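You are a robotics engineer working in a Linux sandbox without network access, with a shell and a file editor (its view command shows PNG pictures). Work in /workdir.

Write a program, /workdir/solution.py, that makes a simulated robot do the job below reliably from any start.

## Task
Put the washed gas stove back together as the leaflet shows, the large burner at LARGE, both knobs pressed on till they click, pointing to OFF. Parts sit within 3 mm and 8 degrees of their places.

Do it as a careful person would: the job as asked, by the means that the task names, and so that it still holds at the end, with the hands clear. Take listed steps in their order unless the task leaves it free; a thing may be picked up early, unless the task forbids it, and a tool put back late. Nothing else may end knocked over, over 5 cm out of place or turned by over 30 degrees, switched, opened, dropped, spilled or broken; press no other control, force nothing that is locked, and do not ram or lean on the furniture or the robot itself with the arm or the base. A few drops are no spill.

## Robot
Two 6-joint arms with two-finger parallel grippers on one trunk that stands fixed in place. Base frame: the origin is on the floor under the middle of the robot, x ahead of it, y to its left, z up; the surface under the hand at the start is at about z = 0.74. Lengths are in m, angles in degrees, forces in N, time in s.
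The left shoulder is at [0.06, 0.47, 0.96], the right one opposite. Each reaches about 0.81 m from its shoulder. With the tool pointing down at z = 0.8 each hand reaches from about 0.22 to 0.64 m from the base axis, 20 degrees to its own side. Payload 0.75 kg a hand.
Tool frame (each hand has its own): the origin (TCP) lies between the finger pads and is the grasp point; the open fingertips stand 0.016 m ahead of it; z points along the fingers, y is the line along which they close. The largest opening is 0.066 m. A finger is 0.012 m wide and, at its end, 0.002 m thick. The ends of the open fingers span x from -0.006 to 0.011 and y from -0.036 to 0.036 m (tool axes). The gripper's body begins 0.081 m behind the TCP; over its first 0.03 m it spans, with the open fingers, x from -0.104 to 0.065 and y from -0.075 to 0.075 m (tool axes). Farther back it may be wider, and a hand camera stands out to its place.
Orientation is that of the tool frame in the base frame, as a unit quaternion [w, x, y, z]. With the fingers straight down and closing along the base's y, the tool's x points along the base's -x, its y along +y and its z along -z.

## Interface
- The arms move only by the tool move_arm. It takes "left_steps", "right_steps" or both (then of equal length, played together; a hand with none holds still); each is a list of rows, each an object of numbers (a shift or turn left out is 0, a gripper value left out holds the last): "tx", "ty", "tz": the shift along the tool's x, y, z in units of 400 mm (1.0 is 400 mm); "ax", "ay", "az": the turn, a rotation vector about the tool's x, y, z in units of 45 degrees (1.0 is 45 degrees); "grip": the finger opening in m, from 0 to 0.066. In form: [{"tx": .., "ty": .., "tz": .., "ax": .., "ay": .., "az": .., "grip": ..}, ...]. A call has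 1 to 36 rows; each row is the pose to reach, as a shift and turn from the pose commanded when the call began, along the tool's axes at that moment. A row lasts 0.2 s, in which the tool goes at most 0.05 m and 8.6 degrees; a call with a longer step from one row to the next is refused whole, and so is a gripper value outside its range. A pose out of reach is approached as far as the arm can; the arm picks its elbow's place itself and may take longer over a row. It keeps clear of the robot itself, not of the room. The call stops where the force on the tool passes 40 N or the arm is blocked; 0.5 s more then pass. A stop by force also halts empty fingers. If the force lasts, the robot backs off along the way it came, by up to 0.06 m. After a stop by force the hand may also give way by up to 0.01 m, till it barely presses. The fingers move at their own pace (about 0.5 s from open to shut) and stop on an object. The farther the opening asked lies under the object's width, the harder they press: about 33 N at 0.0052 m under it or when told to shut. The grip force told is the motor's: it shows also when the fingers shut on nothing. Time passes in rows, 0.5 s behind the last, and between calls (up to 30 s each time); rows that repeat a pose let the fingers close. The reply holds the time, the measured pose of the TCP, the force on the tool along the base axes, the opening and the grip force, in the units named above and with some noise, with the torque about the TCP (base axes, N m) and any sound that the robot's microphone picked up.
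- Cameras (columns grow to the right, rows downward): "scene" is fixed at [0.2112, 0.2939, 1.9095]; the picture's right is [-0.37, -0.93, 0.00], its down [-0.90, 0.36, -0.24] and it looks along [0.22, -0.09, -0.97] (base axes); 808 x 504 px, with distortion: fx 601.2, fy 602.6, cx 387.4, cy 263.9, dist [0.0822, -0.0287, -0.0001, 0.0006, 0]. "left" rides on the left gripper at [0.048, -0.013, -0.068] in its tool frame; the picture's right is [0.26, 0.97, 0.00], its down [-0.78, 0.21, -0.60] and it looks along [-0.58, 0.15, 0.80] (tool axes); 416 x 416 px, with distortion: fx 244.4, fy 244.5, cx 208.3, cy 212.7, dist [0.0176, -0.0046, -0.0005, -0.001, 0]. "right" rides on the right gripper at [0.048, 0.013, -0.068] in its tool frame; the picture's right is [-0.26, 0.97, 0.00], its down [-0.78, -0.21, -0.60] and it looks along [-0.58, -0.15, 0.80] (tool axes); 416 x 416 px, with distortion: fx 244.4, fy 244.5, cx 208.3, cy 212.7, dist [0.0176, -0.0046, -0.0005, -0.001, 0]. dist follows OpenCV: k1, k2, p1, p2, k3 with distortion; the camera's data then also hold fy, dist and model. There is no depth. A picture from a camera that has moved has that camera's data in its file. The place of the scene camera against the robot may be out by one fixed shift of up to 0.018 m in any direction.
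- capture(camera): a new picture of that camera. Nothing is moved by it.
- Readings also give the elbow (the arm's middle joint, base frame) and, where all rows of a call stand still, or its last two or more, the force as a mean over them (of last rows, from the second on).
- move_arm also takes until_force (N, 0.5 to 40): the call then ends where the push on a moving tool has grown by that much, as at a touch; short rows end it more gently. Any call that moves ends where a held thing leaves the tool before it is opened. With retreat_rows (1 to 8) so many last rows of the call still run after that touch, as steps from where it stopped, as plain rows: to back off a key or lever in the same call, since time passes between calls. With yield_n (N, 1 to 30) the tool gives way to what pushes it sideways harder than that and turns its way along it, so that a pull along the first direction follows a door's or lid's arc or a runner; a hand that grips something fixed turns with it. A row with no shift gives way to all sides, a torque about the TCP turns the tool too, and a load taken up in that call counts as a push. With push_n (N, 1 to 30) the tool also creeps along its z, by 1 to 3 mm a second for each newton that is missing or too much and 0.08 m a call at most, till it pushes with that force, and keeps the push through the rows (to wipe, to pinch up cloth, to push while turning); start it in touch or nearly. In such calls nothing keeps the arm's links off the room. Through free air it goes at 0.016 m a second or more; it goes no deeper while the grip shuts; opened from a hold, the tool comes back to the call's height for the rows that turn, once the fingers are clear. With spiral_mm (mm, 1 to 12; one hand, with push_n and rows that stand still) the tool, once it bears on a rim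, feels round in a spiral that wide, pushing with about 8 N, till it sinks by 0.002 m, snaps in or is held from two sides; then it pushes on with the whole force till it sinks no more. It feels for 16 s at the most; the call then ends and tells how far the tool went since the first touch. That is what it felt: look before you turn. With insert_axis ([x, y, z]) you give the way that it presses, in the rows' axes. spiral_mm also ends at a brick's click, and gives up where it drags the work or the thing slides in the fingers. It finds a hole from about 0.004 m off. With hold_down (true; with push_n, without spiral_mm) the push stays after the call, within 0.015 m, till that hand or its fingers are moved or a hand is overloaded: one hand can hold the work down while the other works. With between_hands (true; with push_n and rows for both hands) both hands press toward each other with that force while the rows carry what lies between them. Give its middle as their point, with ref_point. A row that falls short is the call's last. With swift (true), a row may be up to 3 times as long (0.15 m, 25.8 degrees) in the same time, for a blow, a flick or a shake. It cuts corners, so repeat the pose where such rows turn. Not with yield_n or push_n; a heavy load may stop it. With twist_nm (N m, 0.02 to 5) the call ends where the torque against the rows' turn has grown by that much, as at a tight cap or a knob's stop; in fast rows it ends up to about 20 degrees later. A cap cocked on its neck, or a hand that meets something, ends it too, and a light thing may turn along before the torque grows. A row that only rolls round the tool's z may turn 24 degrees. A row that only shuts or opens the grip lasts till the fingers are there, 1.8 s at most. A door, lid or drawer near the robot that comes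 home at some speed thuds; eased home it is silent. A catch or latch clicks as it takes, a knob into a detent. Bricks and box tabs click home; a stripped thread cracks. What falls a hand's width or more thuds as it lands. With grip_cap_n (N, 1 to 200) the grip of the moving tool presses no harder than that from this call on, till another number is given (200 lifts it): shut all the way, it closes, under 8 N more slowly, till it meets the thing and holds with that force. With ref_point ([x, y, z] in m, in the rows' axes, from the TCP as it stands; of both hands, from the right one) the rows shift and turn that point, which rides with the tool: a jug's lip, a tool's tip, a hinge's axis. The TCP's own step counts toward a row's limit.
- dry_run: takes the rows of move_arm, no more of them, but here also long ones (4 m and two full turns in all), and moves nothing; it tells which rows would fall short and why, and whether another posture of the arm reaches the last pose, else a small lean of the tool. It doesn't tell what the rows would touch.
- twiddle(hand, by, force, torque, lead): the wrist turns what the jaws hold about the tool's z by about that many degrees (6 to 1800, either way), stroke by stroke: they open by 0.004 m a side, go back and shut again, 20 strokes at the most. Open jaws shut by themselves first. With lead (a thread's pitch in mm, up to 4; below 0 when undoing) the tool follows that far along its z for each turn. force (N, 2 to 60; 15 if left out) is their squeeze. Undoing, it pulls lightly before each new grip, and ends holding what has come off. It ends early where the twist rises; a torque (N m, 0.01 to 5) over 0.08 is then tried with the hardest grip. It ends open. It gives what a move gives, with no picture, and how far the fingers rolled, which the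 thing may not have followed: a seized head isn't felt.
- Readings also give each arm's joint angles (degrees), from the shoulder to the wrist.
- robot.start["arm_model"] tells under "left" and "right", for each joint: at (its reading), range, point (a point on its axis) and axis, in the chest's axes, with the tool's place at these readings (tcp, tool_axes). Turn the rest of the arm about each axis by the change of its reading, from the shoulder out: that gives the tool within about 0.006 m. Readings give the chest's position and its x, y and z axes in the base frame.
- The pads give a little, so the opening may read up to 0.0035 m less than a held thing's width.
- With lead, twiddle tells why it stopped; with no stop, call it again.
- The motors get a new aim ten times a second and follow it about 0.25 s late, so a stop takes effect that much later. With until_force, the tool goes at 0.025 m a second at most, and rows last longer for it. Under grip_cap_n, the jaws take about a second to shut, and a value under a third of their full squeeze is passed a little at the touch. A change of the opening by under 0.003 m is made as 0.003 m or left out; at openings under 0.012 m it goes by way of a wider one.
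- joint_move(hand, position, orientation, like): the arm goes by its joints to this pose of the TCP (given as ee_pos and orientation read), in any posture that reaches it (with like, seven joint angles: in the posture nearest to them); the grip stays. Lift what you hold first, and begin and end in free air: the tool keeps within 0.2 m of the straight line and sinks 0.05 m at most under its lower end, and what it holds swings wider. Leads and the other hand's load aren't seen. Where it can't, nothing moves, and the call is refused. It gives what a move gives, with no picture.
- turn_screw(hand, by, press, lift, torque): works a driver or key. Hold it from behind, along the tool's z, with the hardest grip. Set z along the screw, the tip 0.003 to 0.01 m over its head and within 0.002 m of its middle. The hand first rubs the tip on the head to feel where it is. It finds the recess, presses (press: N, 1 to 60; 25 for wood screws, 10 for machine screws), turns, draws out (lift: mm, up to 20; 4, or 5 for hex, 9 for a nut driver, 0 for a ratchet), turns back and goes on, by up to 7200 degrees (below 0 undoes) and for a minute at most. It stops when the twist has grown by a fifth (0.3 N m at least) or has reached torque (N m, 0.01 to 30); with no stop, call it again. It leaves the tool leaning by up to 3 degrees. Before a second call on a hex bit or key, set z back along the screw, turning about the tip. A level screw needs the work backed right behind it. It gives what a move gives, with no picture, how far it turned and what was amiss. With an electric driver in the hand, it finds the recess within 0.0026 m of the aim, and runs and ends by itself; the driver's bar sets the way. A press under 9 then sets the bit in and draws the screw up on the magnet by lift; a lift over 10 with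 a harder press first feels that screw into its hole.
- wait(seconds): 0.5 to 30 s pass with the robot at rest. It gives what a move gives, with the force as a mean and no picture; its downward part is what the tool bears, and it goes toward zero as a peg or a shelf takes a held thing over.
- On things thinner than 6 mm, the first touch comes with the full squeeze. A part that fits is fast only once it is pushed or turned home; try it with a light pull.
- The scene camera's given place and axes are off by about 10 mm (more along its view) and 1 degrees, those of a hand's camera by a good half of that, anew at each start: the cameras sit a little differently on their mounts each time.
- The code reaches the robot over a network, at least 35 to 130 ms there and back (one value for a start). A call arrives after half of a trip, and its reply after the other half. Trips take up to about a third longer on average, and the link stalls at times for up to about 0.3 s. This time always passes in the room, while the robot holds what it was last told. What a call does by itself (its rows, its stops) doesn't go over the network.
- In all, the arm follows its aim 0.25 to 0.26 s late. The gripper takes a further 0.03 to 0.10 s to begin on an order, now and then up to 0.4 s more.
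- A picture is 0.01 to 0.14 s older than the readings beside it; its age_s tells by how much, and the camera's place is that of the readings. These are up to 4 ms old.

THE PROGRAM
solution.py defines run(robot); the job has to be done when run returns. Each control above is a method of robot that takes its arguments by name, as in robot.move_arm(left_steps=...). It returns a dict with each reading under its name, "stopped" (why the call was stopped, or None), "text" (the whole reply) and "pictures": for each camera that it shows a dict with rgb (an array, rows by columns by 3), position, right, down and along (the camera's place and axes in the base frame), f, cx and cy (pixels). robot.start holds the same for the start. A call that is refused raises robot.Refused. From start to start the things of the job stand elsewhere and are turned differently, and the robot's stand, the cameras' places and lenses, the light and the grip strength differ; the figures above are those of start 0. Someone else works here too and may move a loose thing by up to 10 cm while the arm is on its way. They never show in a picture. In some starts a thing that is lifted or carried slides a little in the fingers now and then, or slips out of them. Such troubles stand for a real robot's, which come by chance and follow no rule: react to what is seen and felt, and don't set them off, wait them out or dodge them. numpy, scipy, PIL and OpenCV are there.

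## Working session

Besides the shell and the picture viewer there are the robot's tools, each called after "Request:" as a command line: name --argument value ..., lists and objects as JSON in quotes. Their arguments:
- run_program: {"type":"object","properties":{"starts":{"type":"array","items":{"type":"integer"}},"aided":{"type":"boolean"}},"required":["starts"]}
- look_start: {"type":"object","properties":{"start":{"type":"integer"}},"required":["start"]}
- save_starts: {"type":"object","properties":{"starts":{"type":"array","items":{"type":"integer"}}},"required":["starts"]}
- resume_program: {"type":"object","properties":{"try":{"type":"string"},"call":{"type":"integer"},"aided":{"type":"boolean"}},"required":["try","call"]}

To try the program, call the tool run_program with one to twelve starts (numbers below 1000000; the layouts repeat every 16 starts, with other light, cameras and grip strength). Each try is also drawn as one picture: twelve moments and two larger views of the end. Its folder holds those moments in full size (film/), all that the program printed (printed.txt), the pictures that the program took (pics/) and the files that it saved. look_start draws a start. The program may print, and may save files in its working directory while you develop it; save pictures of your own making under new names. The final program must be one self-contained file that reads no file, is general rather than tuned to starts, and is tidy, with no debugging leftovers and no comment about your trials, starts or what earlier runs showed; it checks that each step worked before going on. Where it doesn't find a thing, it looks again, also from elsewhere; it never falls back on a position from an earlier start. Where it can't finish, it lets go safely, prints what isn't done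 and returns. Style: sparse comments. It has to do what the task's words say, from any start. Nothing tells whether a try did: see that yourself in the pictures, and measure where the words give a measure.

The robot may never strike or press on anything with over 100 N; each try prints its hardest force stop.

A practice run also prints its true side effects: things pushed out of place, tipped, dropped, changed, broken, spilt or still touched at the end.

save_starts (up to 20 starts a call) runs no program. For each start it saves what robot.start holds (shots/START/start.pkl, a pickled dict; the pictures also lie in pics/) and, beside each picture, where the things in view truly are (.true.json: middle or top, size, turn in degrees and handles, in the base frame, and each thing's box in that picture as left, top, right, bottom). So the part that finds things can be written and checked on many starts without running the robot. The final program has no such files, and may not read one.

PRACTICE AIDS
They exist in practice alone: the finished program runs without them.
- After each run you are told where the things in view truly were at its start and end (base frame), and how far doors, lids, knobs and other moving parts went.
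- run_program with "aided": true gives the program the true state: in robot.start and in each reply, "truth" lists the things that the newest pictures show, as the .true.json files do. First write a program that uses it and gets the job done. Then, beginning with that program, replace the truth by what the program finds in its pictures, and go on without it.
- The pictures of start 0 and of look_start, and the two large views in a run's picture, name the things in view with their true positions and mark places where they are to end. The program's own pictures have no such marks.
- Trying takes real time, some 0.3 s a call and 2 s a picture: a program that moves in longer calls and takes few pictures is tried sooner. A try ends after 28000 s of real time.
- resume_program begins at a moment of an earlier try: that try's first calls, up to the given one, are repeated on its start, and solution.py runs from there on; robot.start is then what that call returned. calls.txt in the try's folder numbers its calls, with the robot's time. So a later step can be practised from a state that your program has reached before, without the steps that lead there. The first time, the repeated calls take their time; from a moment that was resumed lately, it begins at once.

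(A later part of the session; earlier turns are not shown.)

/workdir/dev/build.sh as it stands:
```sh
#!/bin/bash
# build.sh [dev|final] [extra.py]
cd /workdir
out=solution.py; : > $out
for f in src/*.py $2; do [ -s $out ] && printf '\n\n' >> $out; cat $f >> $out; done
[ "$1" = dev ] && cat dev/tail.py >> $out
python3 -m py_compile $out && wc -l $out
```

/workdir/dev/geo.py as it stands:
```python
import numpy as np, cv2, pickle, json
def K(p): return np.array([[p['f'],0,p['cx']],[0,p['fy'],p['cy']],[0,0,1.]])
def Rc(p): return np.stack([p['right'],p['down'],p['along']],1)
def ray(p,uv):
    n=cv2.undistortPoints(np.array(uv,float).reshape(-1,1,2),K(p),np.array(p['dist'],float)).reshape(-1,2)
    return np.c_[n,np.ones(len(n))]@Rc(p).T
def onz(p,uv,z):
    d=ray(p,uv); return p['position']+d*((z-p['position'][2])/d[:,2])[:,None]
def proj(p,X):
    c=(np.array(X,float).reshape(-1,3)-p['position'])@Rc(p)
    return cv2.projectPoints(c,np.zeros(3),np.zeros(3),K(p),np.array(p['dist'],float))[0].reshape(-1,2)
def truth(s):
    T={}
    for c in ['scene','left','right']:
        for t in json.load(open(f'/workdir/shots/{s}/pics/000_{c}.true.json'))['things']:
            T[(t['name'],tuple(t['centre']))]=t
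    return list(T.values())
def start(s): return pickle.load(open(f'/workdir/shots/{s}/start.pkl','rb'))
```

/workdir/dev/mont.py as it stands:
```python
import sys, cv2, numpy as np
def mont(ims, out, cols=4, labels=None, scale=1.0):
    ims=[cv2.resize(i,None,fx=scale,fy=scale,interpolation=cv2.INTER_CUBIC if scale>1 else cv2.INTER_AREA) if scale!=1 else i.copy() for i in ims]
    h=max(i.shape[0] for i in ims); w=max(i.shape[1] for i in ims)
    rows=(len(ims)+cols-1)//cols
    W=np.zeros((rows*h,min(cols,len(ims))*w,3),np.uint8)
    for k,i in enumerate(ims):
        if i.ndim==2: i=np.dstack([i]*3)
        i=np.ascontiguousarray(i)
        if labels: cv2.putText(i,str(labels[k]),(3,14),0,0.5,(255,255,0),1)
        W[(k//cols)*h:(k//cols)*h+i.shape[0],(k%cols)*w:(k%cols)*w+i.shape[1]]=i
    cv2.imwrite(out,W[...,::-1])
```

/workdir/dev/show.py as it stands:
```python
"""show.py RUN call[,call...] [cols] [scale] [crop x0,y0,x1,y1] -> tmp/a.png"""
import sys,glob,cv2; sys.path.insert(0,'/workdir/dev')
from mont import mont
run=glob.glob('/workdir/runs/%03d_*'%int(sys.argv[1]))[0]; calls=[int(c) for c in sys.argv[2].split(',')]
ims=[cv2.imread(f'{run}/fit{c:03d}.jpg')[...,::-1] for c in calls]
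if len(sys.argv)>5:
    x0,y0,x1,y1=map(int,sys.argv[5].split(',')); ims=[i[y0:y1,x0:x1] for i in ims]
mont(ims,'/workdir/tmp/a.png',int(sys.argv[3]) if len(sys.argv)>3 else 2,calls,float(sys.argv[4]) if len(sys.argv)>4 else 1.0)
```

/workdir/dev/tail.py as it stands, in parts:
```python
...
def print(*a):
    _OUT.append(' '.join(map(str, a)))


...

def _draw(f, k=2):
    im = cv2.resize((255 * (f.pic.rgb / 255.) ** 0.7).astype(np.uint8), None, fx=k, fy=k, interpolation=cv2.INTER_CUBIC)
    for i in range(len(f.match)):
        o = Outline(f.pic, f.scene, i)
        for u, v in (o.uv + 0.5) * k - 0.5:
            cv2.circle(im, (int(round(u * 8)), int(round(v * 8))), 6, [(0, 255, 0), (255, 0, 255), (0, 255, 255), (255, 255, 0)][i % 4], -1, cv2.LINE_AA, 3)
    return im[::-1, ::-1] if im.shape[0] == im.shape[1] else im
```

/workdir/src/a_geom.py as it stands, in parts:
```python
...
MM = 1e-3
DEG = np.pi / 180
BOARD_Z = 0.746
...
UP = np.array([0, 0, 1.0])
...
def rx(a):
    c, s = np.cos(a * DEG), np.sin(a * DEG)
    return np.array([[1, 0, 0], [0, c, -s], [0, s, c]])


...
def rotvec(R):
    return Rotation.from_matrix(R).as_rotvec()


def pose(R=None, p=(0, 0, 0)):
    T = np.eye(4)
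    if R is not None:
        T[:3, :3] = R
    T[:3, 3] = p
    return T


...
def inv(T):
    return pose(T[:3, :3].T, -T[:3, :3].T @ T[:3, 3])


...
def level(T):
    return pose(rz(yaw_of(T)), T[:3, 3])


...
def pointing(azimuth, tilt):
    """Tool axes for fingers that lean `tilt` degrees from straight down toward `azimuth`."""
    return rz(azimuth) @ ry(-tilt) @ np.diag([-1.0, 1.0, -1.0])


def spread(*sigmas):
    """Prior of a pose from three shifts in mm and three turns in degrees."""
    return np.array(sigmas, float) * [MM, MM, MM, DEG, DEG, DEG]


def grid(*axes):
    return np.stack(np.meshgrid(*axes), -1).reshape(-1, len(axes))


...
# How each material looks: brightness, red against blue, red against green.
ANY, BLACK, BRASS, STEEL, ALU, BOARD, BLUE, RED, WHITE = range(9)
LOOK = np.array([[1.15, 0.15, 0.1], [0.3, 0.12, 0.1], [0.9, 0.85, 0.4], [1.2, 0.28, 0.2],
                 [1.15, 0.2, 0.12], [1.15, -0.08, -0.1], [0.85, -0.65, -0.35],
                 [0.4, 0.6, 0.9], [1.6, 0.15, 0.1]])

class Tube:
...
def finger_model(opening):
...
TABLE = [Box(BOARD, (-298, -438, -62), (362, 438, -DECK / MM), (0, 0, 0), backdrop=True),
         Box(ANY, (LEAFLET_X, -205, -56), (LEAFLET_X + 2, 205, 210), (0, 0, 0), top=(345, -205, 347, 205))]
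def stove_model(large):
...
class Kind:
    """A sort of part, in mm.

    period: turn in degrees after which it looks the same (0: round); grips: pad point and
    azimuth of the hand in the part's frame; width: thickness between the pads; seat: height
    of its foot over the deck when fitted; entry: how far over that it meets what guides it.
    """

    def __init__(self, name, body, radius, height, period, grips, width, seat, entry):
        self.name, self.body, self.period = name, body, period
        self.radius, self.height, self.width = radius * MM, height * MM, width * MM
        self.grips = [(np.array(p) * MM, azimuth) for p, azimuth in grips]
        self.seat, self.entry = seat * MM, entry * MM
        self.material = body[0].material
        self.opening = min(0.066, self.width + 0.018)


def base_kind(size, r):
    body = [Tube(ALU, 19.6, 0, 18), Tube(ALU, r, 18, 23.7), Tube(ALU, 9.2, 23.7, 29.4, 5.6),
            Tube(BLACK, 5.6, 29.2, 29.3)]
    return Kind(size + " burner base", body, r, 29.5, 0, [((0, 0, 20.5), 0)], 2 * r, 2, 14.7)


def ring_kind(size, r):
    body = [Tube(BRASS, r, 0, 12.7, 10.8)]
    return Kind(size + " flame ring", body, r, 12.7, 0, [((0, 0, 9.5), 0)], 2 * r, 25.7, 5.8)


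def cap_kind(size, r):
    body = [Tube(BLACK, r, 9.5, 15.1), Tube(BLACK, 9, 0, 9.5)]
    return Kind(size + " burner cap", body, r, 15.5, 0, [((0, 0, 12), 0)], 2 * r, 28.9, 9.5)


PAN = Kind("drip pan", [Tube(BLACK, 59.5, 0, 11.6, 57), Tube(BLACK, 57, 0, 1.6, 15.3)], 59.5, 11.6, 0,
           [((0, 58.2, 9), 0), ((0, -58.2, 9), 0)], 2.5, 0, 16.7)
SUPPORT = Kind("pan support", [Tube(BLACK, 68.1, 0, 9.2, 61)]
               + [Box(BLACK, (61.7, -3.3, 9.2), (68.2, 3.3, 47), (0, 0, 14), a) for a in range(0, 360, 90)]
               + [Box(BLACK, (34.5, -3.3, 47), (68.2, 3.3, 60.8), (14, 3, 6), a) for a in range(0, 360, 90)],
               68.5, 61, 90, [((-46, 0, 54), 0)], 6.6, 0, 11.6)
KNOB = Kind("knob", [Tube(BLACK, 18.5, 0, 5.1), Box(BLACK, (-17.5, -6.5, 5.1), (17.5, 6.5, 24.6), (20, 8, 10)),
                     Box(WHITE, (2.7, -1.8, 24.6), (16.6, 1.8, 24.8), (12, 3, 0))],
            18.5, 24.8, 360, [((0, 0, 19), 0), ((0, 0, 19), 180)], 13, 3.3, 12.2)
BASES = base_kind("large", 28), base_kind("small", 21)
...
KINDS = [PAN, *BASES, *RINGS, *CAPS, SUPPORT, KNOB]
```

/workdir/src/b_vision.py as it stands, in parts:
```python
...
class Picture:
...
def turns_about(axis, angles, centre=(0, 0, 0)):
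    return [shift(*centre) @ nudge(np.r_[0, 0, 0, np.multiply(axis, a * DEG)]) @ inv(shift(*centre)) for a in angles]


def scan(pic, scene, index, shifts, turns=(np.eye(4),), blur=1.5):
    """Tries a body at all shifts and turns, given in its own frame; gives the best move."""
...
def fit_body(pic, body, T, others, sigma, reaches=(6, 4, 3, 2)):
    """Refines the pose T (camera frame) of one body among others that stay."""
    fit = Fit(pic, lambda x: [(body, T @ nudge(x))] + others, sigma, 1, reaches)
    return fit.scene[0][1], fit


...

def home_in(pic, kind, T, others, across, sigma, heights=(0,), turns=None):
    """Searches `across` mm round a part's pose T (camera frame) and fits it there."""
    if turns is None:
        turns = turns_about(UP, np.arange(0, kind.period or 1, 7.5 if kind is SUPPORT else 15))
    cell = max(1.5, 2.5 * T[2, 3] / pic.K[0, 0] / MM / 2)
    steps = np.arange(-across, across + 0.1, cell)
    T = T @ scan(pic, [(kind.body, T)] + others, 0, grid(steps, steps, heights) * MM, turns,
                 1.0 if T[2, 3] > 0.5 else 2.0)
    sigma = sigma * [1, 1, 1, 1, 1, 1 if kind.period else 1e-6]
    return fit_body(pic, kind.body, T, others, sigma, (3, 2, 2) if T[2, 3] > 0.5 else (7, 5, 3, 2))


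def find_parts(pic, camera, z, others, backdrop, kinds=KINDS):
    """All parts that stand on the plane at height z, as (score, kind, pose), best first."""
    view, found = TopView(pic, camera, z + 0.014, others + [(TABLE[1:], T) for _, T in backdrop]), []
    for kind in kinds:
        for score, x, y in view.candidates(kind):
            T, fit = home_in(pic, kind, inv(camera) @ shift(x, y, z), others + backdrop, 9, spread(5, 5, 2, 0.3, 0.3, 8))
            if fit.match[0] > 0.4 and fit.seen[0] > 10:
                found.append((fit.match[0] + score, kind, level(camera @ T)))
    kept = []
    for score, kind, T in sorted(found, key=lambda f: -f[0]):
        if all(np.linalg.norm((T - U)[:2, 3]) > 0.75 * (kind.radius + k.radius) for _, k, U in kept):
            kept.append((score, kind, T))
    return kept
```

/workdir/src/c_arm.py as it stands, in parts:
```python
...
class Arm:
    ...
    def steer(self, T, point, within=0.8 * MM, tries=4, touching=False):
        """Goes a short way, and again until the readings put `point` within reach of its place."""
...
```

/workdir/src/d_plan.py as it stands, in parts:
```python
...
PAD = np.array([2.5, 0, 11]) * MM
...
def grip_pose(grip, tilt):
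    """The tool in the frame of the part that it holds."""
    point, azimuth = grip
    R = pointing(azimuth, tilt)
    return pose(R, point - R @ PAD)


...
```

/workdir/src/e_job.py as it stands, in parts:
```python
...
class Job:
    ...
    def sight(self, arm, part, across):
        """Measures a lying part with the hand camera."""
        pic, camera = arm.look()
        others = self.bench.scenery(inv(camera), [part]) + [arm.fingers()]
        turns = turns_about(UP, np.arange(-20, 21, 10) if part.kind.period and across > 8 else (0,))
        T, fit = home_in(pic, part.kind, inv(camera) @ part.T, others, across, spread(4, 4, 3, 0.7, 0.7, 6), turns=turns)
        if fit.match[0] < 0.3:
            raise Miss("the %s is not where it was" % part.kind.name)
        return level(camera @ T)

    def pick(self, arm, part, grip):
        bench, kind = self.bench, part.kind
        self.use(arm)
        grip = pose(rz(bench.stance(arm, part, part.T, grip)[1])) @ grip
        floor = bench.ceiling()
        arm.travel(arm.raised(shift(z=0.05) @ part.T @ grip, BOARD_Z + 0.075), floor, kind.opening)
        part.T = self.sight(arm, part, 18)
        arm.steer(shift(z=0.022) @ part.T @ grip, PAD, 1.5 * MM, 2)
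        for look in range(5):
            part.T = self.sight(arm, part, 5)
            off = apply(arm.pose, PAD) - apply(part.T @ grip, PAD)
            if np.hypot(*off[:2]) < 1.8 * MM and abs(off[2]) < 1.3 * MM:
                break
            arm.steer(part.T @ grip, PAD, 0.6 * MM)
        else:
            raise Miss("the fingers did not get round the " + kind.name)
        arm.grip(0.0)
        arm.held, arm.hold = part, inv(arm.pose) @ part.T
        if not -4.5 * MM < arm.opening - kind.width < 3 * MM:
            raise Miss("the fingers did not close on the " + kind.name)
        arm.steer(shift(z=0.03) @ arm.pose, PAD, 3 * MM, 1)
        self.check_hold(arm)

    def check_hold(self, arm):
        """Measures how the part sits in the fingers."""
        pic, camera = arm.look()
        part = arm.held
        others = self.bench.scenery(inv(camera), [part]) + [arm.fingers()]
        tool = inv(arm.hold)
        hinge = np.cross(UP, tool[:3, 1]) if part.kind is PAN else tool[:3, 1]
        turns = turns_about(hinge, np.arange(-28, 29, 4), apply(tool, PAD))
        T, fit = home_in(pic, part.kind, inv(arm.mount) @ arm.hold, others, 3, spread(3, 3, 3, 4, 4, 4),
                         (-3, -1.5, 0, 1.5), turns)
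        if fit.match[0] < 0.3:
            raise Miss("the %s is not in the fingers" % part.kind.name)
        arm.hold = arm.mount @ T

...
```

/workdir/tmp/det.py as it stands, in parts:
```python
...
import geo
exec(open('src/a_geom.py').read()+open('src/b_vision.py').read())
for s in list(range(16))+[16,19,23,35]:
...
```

```bash
cd /workdir && sed -n '/PICK/,$p' runs/011_start8/trace.txt | cut -c1-150
```

```text
 35 PICK drip pan left tilt 18 t=47
 37   sight [-2.2 -1.6  2.1] z 1.5 pad [56.7 11.4 78.6] m 0.88/152
 39   sight [0.6 0.5 0.3] z 1.8 pad [55.   9.7 29.9] m 0.82/138
 44   sight [ 0.1 -0.2  0.3] z 2.1 pad [55.5 10.   8.5] m 0.75/137
 48   sight [-0.1 -0.1 -0.1] z 2.1 pad [55.9 10.2  8.4] m 0.74/137
 51   hold pad [56.7  9.7  8.5] lean 7.0 w 3.0 m 0.42/128
 53   hold pad [56.8  9.5  8.6] lean 6.8 w 3.0 m 0.83/122
 55   hold pad [56.8  9.5  8.6] lean 7.0 w 3.0 m 0.83/122
 55     up [0.387, 0.473, 0.817] pad z 828.7 w 0.003 33.2
 58   hold pad [56.8  9.6  8.6] lean 7.0 w 3.0 m 0.83/123
 61 PICK drip pan left tilt 35 t=142
 63   sight [-3.5 -0.2  0.1] z 2.2 pad [57.9  8.  81. ] m 0.97/107
 65   sight [0.  0.1 0.1] z 2.3 pad [55.6 10.6 30.7] m 0.82/147
 70   sight [ 0.2 -0.4 -0.4] z 1.9 pad [56.5 10.4 10. ] m 0.68/138
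 73   hold pad [57.4 12.3 12.2] lean 4.6 w 3.0 m 0.50/121
 75   hold pad [57.4 11.1 10.5] lean 6.0 w 3.0 m 0.77/110
 77   hold pad [57.5 11.  10.4] lean 6.4 w 3.0 m 0.78/110
 77     up [0.384, 0.474, 0.822] pad z 834.5 w 0.003 33.1
 80   hold pad [57.6 11.1 11.3] lean 5.6 w 3.0 m 0.75/113
 83 PICK drip pan left tilt 45 t=182
 86   sight [-5.9  4.8 -3.5] z -1.6 pad [62.5  8.1 85. ] m 0.70/138
 89   sight [-0.2  1.6  1.3] z -0.3 pad [58.   9.7 30.5] m 0.67/138
 94   sight [0.5 0.2 0.8] z 0.5 pad [57.9 11.7 11.8] m 0.70/123
 99   sight [ 0.1 -0.1  0.1] z 0.6 pad [58.6 12.5 11.8] m 0.69/124
104   sight [ 0.2 -0.4 -0.3] z 0.3 pad [58.9 12.7 11.6] m 0.67/123
109   sight [-0.   0.1  0.2] z 0.5 pad [59.4 12.4 11.5] m 0.70/122
the fingers did not get round the drip pan
113 PICK pan support left tilt 20 t=232
116   sight [-0.4  1.5  0.9] z 1.4 pad [-44.3  -2.   96.7] m 0.79/388
119   sight [ 0.3 -0.2 -0.1] z 1.2 pad [-45.8   0.1  71.3] m 0.77/338
124   sight [-0.  -0.1 -0.2] z 1.0 pad [-45.    0.1  53. ] m 0.80/307
127   hold pad [-45.8   0.4  52.1] lean 1.8 w 7.6 m 0.77/249
129   hold pad [-45.8   0.3  52.2] lean 2.3 w 7.6 m 0.79/248
131   hold pad [-45.8   0.3  52.1] lean 2.2 w 7.6 m 0.81/249
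131     up [0.592, 0.493, 0.839] pad z 864.5 w 0.0076 33.2
134   hold pad [-45.8   0.3  52.2] lean 2.4 w 7.6 m 0.80/249
137 PICK pan support left tilt 35 t=281
139   sight [-5.2  1.5  0.7] z 1.7 pad [  6.1  38.9 105.7] m 0.68/359
142   sight [0.1 0.3 0.6] z 2.3 pad [-3.  39.6 75.2] m 0.73/413
147   sight [ 0.5 -0.2 -0.2] z 2.1 pad [-1.9 40.8 54.2] m 0.71/351
152   sight [-0.  -0.  -0.1] z 2.0 pad [-1.3 41.2 53.3] m 0.71/350
155   hold pad [ 0.1 40.5 52.9] lean 0.8 w 7.6 m 0.74/320
157   hold pad [ 0.1 41.1 53.1] lean 0.7 w 7.6 m 0.70/321
159   hold pad [ 0.1 41.1 53.2] lean 0.7 w 7.6 m 0.70/321
159     up [0.591, 0.491, 0.846] pad z 870.5 w 0.0076 33.0
162   hold pad [ 0.1 41.1 53.2] lean 1.4 w 7.6 m 0.69/321
cpu 34 s, pictures 52
```

```bash
cd /workdir && python3 - <<'EOF'
s=open('src/a_geom.py').read()
s=s.replace('''    period: turn in degrees after which it looks the same (0: round); grips: pad point and
    azimuth of the hand in the part's frame; width: thickness between the pads; seat: height
    of its foot over the deck when fitted; entry: how far over that it meets what guides it.
''','''    period: turn in degrees after which it looks the same (0: round); grips: place of the
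    fingertips, azimuth and sideways lean of the hand in the part's frame; width: thickness
    between the pads; seat: height of its foot over the deck when fitted; entry: how far over
    that it meets what guides it.
''')
s=s.replace("[(np.array(p) * MM, azimuth) for p, azimuth in grips]","[(np.array(p) * MM, azimuth, lean) for p, azimuth, lean in grips]")
s=s.replace("[((0, 0, 20.5), 0)]","[((0, 0, 13.5), 0, 0)]").replace("[((0, 0, 9.5), 0)]","[((0, 0, 3), 0, 0)]").replace("[((0, 0, 12), 0)]","[((0, 0, 5.5), 0, 0)]")
s=s.replace("[((0, 58.2, 9), 0), ((0, -58.2, 9), 0)]","[((0, 58.2, 1.5), 0, -6.5), ((0, -58.2, 1.5), 0, 6.5)]")
s=s.replace('PAN = Kind("drip pan"','# A pan hangs a little askew in the pinch on its rim; the hand leans so that it stays level.\nPAN = Kind("drip pan"')
s=s.replace("[((-46, 0, 54), 0)]","[((-43, 0, 46), 0, 0)]").replace("[((0, 0, 19), 0), ((0, 0, 19), 180)]","[((0, 0, 10), 0, 0), ((0, 0, 10), 180, 0)]")
open('src/a_geom.py','w').write(s)
s=open('src/d_plan.py').read()
s=s.replace('''    point, azimuth = grip
    R = pointing(azimuth, tilt)
    return pose(R, point - R @ PAD)''','''    tips, azimuth, lean = grip
    R = rx(lean) @ pointing(azimuth, tilt)
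    return pose(R, tips + UP * (5 * np.cos(tilt * DEG) + 7 * np.sin(tilt * DEG)) * MM - R @ PAD)''')
open('src/d_plan.py','w').write(s)
s=open('src/e_job.py').read()
s=s.replace("abs(off[2]) < 1.3 * MM:","abs(off[2]) < (0.7 + 0.6 * look) * MM:")
s=s.replace("arm.steer(part.T @ grip, PAD, 0.6 * MM)\n","arm.steer(part.T @ grip, PAD, 0.7 * MM, 3, part.kind is PAN)\n")
s=s.replace("np.arange(-28, 29, 4)","np.arange(-16, 17, 4)")
open('src/e_job.py','w').write(s)
EOF
dev/build.sh dev; python3 tmp/pl.py | cut -c1-120
```

```text
1285 solution.py
 0 [0.59 0.17] l19:1.7 l36:4.8 l35:3.1 l35:3.2 l18:1.7 l30:3.0 l18:2.1 l35:2.9 l18:1.5 r50:4.7 l18:2.1 l18:1.9 1s
 1 [0.57 0.19] l19:1.7 l31:2.7 l18:1.7 l30:2.5 l18:2.0 l30:2.8 l18:2.1 l24:2.5 l18:1.6 r24:4.3(0.65,-0.14>0.35,-0.09)l24
 2 [0.58 0.15] l19:1.8 r50:6.7 l24:2.0 l35:3.1 l18:2.0 l35:3.3 l18:2.3 l35:3.0 l18:1.8 r18:4.3(0.64,-0.25>0.36,-0.13)l30
 3 [0.66 0.15] l19:2.1 FAIL l45:5.3 FAIL l30:2.6 l54:8.2 l30:2.6 l54:8.2 l24:1.9 r35:7.5(0.73,-0.22>0.44,-0.06)l45:4.0 l
 4 [0.59 0.02] l19:2.1 r25:2.4 l24:2.3 r30:2.9 l24:2.4 r30:2.9 l24:2.5 r30:3.3 l18:1.7 r30:2.1 l10:4.8(0.42,0.15>0.32,0.
 5 [0.55 0.13] l19:1.7 r36:3.4 r10:4.2(0.50,-0.18>0.32,-0.08)l24:1.8 l30:3.3 l18:2.1 l30:3.0 l18:2.1 l30:2.8 l18:1.5 r30
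 6 [0.59 0.15] l19:1.8 r12:5.9(0.38,-0.22>0.35,-0.16)l36:3.3 l24:1.8 l35:3.8 l18:2.0 l35:3.3 l18:2.1 l35:3.2 l18:1.6 r24
 7 [0.55 0.16] l19:1.7 l40:4.5 l18:1.7 l30:2.9 l18:2.0 l24:2.5 l18:2.3 l30:2.6 l18:1.5 r40:3.3 l18:2.0 l0:4.9(0.27,0.12>
 8 [0.56 0.13] l19:1.8 r40:3.9 l18:2.0 l30:2.9 l18:2.0 l30:2.8 l18:2.1 l30:2.8 l18:1.6 r35:2.7 l18:3.2 l18:2.0 1s
 9 [0.56 0.03] l19:1.9 r19:2.1 l30:2.4 l10:4.9(0.39,0.19>0.33,0.12)r30:2.6 l18:2.0 r24:3.3 l24:2.3 r24:2.6 l18:1.6 r24:1
10 [0.65 0.18] l19:1.9 r12:6.3(0.48,-0.14>0.42,-0.13)l40:4.1 l30:2.3 l45:4.8 l24:2.3 l45:4.6 l24:2.3 l45:4.7 l24:2.0 r45
11 [0.54 0.2 ] l19:1.7 l31:2.9 l18:1.9 l24:2.7 l18:2.1 l24:2.2 l18:2.9 l24:2.3 l18:1.5 r45:4.1 l0:6.2(0.28,0.41>0.56,0.5
12 [0.59 0.23] l19:1.7 l36:4.0 l18:1.7 l24:3.2 l18:1.9 l24:2.6 l18:2.1 l24:2.1 l18:1.7 r18:4.0(0.63,-0.14>0.37,0.03)l18:
13 [0.61 0.19] l19:1.7 FAIL l24:1.7 l35:4.0 l18:1.9 r18:5.5(0.50,-0.09>0.43,-0.03)l35:3.1 l18:2.2 l35:3.3 l18:1.7 r50:9.
14 [0.59 0.09] l19:1.8 r36:3.8 l30:2.7 r45:4.8 l18:2.2 r45:4.5 l24:2.2 r45:4.4 l18:1.6 r35:2.6 l18:1.9 r30:2.9 1s
15 [0.58 0.23] l19:1.7 l31:2.6 l18:1.6 l24:3.3 l18:2.3 l24:2.2 l18:1.9 l24:2.1 l18:1.6 r45:6.9(0.70,-0.10>0.35,-0.05)l18
```

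Request:
run_program --starts '[8]' --aided true

```text
start 8: the program ran to its end; ended at 270 s after 137 calls; force stops 0; side effects: none; picture: runs/012_start8/film.png
truly, at the start (base frame, m): table-top gas stove middle [0.565, 0.134, 0.782], turned -90.0 degrees; drip pan middle [0.389, 0.474, 0.752], turned -126.0 degrees; large burner base middle [0.39, 0.227, 0.761], turned 99.0 degrees; large flame ring middle [0.309, 0.211, 0.752], turned -91.0 degrees; large burner cap middle [0.326, 0.339, 0.754], turned -90.0 degrees; pan support middle [0.597, 0.493, 0.776], turned 139.0 degrees; drip pan middle [0.388, -0.213, 0.752], turned 126.0 degrees; small burner base middle [0.394, -0.001, 0.761], turned -30.0 degrees; small flame ring middle [0.386, 0.1, 0.752], turned 93.0 degrees; small burner cap middle [0.287, 0.118, 0.754], turned 134.0 degrees; pan support middle [0.619, -0.233, 0.776], turned 117.0 degrees; stove knob middle [0.297, 0.272, 0.758], turned -88.0 degrees; stove knob middle [0.312, -0.027, 0.758], turned -126.0 degrees
truly, at the end (base frame, m): table-top gas stove middle [0.565, 0.134, 0.782], turned -90.0 degrees; drip pan middle [0.39, 0.475, 0.752], turned -125.0 degrees; large burner base middle [0.39, 0.227, 0.761], turned 99.0 degrees; large flame ring middle [0.309, 0.211, 0.752], turned -91.0 degrees; large burner cap middle [0.326, 0.339, 0.754], turned -90.0 degrees; pan support middle [0.597, 0.493, 0.776], turned 139.0 degrees; drip pan middle [0.388, -0.213, 0.752], turned 126.0 degrees; small burner base middle [0.394, -0.001, 0.761], turned -30.0 degrees; small flame ring middle [0.386, 0.1, 0.752], turned 93.0 degrees; small burner cap middle [0.287, 0.118, 0.754], turned 134.0 degrees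; pan support middle [0.619, -0.233, 0.776], turned 117.0 degrees; stove knob middle [0.297, 0.272, 0.758], turned -88.0 degrees; stove knob middle [0.312, -0.027, 0.758], turned -126.0 degrees; tomato carton middle [0.34, 0.711, 0.759], turned -4.0 degrees; red tape gun middle [0.444, 0.823, 0.769], turned 0.0 degrees
truly, parts that move: brown carton right bottom flap turns from 90 (shut) to 0 (open) degrees: -0 at the start, -0 to -0 on the way, -0 at the end
the fingers did not get round the drip pan
the fingers did not get round the drip pan
the fingers did not get round the drip pan
the fingers did not get round the drip pan
gave up
cpu 41 s, pictures 44
```

```bash
cd /workdir && sed -n '/PICK/,$p' runs/012_start8/trace.txt | grep -v sight | cut -c1-190 | sed 's/ F \[.*//'
```

```text
 35 PICK drip pan left tilt 19 t=45
the fingers did not get round the drip pan
 61 survey [('drip pan', 388, 477), ('drip pan', 385, -209), ('large burner base', 388, 229), ('small burner base', 393, 2), ('large flame ring', 308, 213), ('small flame ring', 385, 102), (
 61 PICK drip pan left tilt 19 t=133
the fingers did not get round the drip pan
 87 survey [('drip pan', 388, 477), ('drip pan', 385, -209), ('large burner base', 388, 229), ('small burner base', 393, 2), ('large flame ring', 308, 213), ('small flame ring', 384, 102), (
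 87 PICK drip pan left tilt 19 t=180
the fingers did not get round the drip pan
112 survey [('drip pan', 389, 477), ('drip pan', 385, -209), ('large burner base', 388, 229), ('small burner base', 393, 2), ('large flame ring', 308, 213), ('small flame ring', 385, 102), (
112 PICK drip pan left tilt 19 t=225
the fingers did not get round the drip pan
137 survey [('drip pan', 389, 477), ('drip pan', 385, -209), ('large burner base', 388, 229), ('small burner base', 393, 2), ('large flame ring', 308, 213), ('small flame ring', 385, 102), (
gave up
cpu 41 s, pictures 44
```

```bash
cd /workdir && sed -n '/PICK/,$p' runs/012_start8/trace.txt | grep sight | head -14| cut -c1-190; python3 dev/show.py 12 $(ls runs/012_start8/fit*.jpg | sed 's/.*fit0*//; s/.jpg//' | awk '$1>36 && $1<61' | sed -n '1p;2p;3p;$p' | paste -sd,) 4 0.58
```

```text
 37   sight [-3.6  3.3 -1.3] z -1.8 pad [ 59.7 -11.1  85.9] m 0.56/147
 40   sight [0.3 1.7 0. ] z -1.8 pad [ 59.2 -10.   31.1] m 0.63/133
 44   sight [-0.2  2.2 -0.5] z -2.3 pad [ 58.4 -10.7  11.4] m 0.62/128
 48   sight [ 0.5  0.  -0.4] z -2.7 pad [ 59.1 -10.4  11.5] m 0.62/128
 52   sight [-0.   0.4 -0.2] z -2.8 pad [ 59.5 -10.5  11.6] m 0.63/127
 56   sight [-0.1  0.   0. ] z -2.8 pad [ 59.5 -10.5  11.6] m 0.61/127
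 63   sight [-3.7  3.2 -1.1] z -1.6 pad [ 59.9 -11.   86.4] m 0.54/148
 66   sight [ 0.1  2.8 -0.6] z -2.2 pad [ 56.5 -11.5  30. ] m 0.61/136
 70   sight [-0.2  1.2 -0.3] z -2.6 pad [59.1 -9.7 11.5] m 0.62/128
 74   sight [0.2 0.  0. ] z -2.6 pad [59.1 -9.7 11.5] m 0.62/127
 78   sight [ 0.  -0.1  0. ] z -2.6 pad [59.1 -9.6 11.5] m 0.62/128
 82   sight [ 0.1  0.1 -0.1] z -2.7 pad [59.2 -9.7 11.5] m 0.61/128
 89   sight [-3.9  3.2 -1.4] z -1.9 pad [ 60.7 -12.1  86.3] m 0.55/146
 91   sight [ 0.6  1.7 -0. ] z -1.9 pad [55.6 -9.7 30.4] m 0.62/136
```

View /workdir/tmp/a.png

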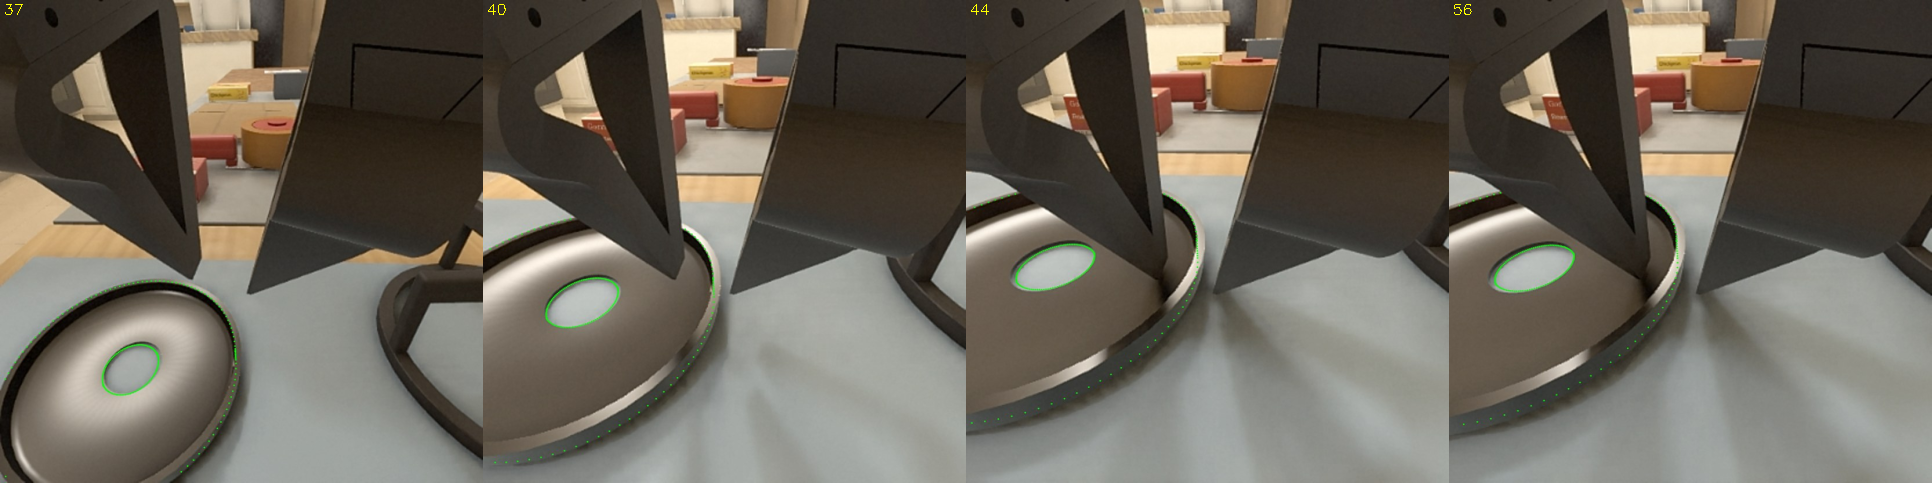

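```bash
cd /workdir && python3 - <<'EOF'
s=open('src/a_geom.py').read()
s=s.replace("ANY, BLACK, BRASS, STEEL, ALU, BOARD, BLUE, RED, WHITE = range(9)","ANY, BLACK, BRASS, STEEL, ALU, BOARD, BLUE, RED, WHITE, GLOSS = range(10)")
s=s.replace("[1.6, 0.15, 0.1]])","[1.6, 0.15, 0.1], [0.7, 0.25, 0.15]])")
s=s.replace("""[Tube(BLACK, 59.5, 0, 11.6, 57), Tube(BLACK, 57, 0, 1.6, 15.3)], 59.5, 11.6, 0,
           [""","""[Tube(BLACK, 59.5, 0, 11.6, 56.6), Tube(GLOSS, 59.5, 11.6, 11.61, 56.6),
                        Tube(BLACK, 56.6, 0, 1.8, 15.3), Tube(GLOSS, 56.6, 1.8, 1.81, 15.3)], 59.5, 11.6, 0,
           [""")
open('src/a_geom.py','w').write(s)
s=open('src/b_vision.py').read()
a=s.index("def home_in("); b=s.index("def find_parts(")
s=s[:a]+'''def home_in(pic, kind, T, others, across, sigma, heights=(0,), turns=None):
    """Searches `across` mm round a part's pose T (camera frame), at each height, and keeps the best fit."""
    if turns is None:
        turns = turns_about(UP, np.arange(0, kind.period or 1, 7.5 if kind is SUPPORT else 15))
    far = T[2, 3] > 0.5
    cell = max(1.5, 1.25 * T[2, 3] / pic.K[0, 0] / MM)
    steps = np.arange(-across, across + 0.1, cell)
    sigma = sigma * [1, 1, 1, 1, 1, 1 if kind.period else 0]
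    fits = []
    for height in heights:
        move = scan(pic, [(kind.body, T)] + others, 0, grid(steps, steps, [height]) * MM, turns, 1.0 if far else 1.5)
        fits.append(fit_body(pic, kind.body, T @ move, others, sigma, (3, 2, 2) if far else (6, 4, 3, 2)))
    return max(fits, key=lambda f: f[1].match[0])


'''+s[b:]
open('src/b_vision.py','w').write(s)
s=open('src/e_job.py').read()
s=s.replace("spread(4, 4, 3, 0.7, 0.7, 6), turns=turns)","spread(4, 4, 3, 1, 1, 6),\n                         (-4, 0, 4) if across > 8 else (-2.5, 0, 2.5), turns)")
s=s.replace("(-3, -1.5, 0, 1.5), turns)","(-2.5, 0), turns)")
open('src/e_job.py','w').write(s)
EOF
cat > dev/off.py <<'EOF'
"""offline helpers: load(run) -> records with pictures and scenes rebuilt from the present sources"""
import sys,glob,pickle,time; sys.path.insert(0,'/workdir/dev')
from mont import mont
OFFLINE=True
exec(''.join(open(f).read()+'\n' for f in sorted(glob.glob('/workdir/src/*.py'))))
_t=open('/workdir/dev/tail.py').read(); exec(_t[_t.index('def _draw'):])
np.set_printoptions(suppress=True,linewidth=200,precision=2)
BY={k.name:k for k in KINDS}
def load(n):
    L,F=pickle.load(open(glob.glob('/workdir/runs/%03d_*/log.pkl'%n)[0],'rb'))
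    for f in F:
        f['run']=n; f['data']=list(L[f['call']][2]['pictures'].values())[0]; f['stage']=f['stage'][0]
        f['truth']=L[f['call']][2].get('truth',[])
    return L,F
def scene_of(f,bodies={}):
    return [(bodies[n] if n in bodies else BY[n].body if n in BY else TABLE if n=='table' else stove_model(1) if n=='stove' else finger_model(f['arm'][1]),T) for n,T in f['scene']]
def six(T): return np.r_[T[:3,3]*1e3,rotvec(T[:3,:3])/DEG]
EOF
cat > tmp/t1.py <<'EOF'
exec(open('dev/off.py').read())
ims=[]
for n in (10,11,12):
    L,F=load(n)
    for f in [f for f in F if f['stage'] in('sight','check_hold') and f['scene'][0][0]=='drip pan'][:(4 if n!=11 else 18)]:
        pic=Picture(f['data']); sc=scene_of(f); t0=time.time()
        T,fit=home_in(pic,PAN,sc[0][1],sc[1:],6,spread(4,4,3,1,1,6),(-4,0,4),[np.eye(4)])
        fit.pic=pic
        print(n,f['call'],f['stage'],'%.2f -> %.2f'%(f['match'][0],fit.match[0]),six(inv(sc[0][1])@T),'z %.1f'%(((f['cam']@T)[2,3]-BOARD_Z)*1e3),'%.1fs'%(time.time()-t0))
        if (n,f['call']) in ((12,37),(12,44),(11,53),(11,75),(11,94),(11,70)): ims.append(_draw(fit))
mont(ims,'tmp/a.png',3,None,0.75)
EOF
python3 tmp/t1.py
```

```text
10 37 sight 0.50 -> 0.68 [ 3.15 -0.57  3.13  0.22  1.05 -0.  ] z 1.8 0.4s
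10 39 sight 0.66 -> 0.76 [ 3.4  -2.35  3.83  0.11  0.43  0.  ] z 2.1 0.4s
10 44 sight 0.57 -> 0.74 [ 3.51 -2.02  3.29  0.05  1.15 -0.  ] z 2.2 0.4s
10 49 sight 0.82 -> 0.73 [ 3.63 -2.8   3.7  -0.09  0.86 -0.  ] z 2.2 0.4s
11 37 sight 0.88 -> 0.75 [-0.01  0.09 -0.06  0.01  0.31  0.  ] z 1.5 0.4s
11 39 sight 0.82 -> 0.83 [ 0.01 -0.15 -0.2  -1.73  0.81 -0.  ] z 1.6 0.4s
11 44 sight 0.75 -> 0.76 [ 0.11 -0.07 -0.23 -0.8   0.5  -0.  ] z 1.9 0.4s
11 48 sight 0.74 -> 0.74 [ 0.08 -0.09 -0.29 -0.74  0.41  0.  ] z 1.8 0.4s
11 51 check_hold 0.42 -> 0.60 [ 0.02  0.06 -0.05 -1.64  0.54  0.  ] z 22.9 0.4s
11 53 check_hold 0.83 -> 0.74 [ 0.06 -0.02 -0.07 -1.48  0.39  0.  ] z 67.2 0.4s
11 55 check_hold 0.83 -> 0.73 [ 0.06 -0.04 -0.1  -1.5   0.46 -0.  ] z 67.1 0.4s
11 58 check_hold 0.83 -> 0.73 [ 0.07 -0.01 -0.03 -1.51  0.51  0.  ] z 68.2 0.4s
11 63 sight 0.97 -> 0.69 [-0.08 -0.01 -0.25 -1.65  0.79  0.  ] z 1.9 0.3s
11 65 sight 0.82 -> 0.63 [ 0.02 -0.1  -0.12 -1.16  0.45  0.  ] z 2.2 0.4s
11 70 sight 0.68 -> 0.65 [ 0.11  0.54  0.27 -0.44  0.5  -0.  ] z 2.2 0.4s
11 73 check_hold 0.50 -> 0.54 [ 0.53  3.8   1.96  0.18 -0.74 -0.  ] z 28.3 0.4s
11 75 check_hold 0.77 -> 0.64 [ 0.42  2.26  1.38 -0.27  0.99 -0.  ] z 72.6 0.4s
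11 77 check_hold 0.78 -> 0.63 [ 0.36  1.93  1.19 -0.39  0.95 -0.  ] z 73.0 0.4s
11 80 check_hold 0.75 -> 0.62 [ 0.78  2.21  1.33 -0.19  0.22 -0.  ] z 73.0 0.4s
11 86 sight 0.70 -> 0.73 [ 3.58 -2.29  3.82  0.35  0.17  0.  ] z 2.1 0.4s
11 89 sight 0.67 -> 0.71 [ 4.69 -4.38  3.12 -0.87  0.08  0.  ] z 2.8 0.4s
11 94 sight 0.70 -> 0.67 [ 4.86 -4.96  2.3  -0.53  0.42 -0.  ] z 2.8 0.4s
12 37 sight 0.56 -> 0.70 [ 3.   -0.78  2.71  0.36  1.05  0.  ] z 0.9 0.5s
12 40 sight 0.63 -> 0.78 [ 3.2  -2.99  3.78  0.03  0.32 -0.  ] z 1.9 0.4s
12 44 sight 0.62 -> 0.70 [ 3.65 -5.15  4.41 -0.01  0.48 -0.  ] z 2.0 0.4s
12 48 sight 0.62 -> 0.68 [ 3.62 -5.07  4.39 -0.07  0.59  0.  ] z 1.6 0.4s
```

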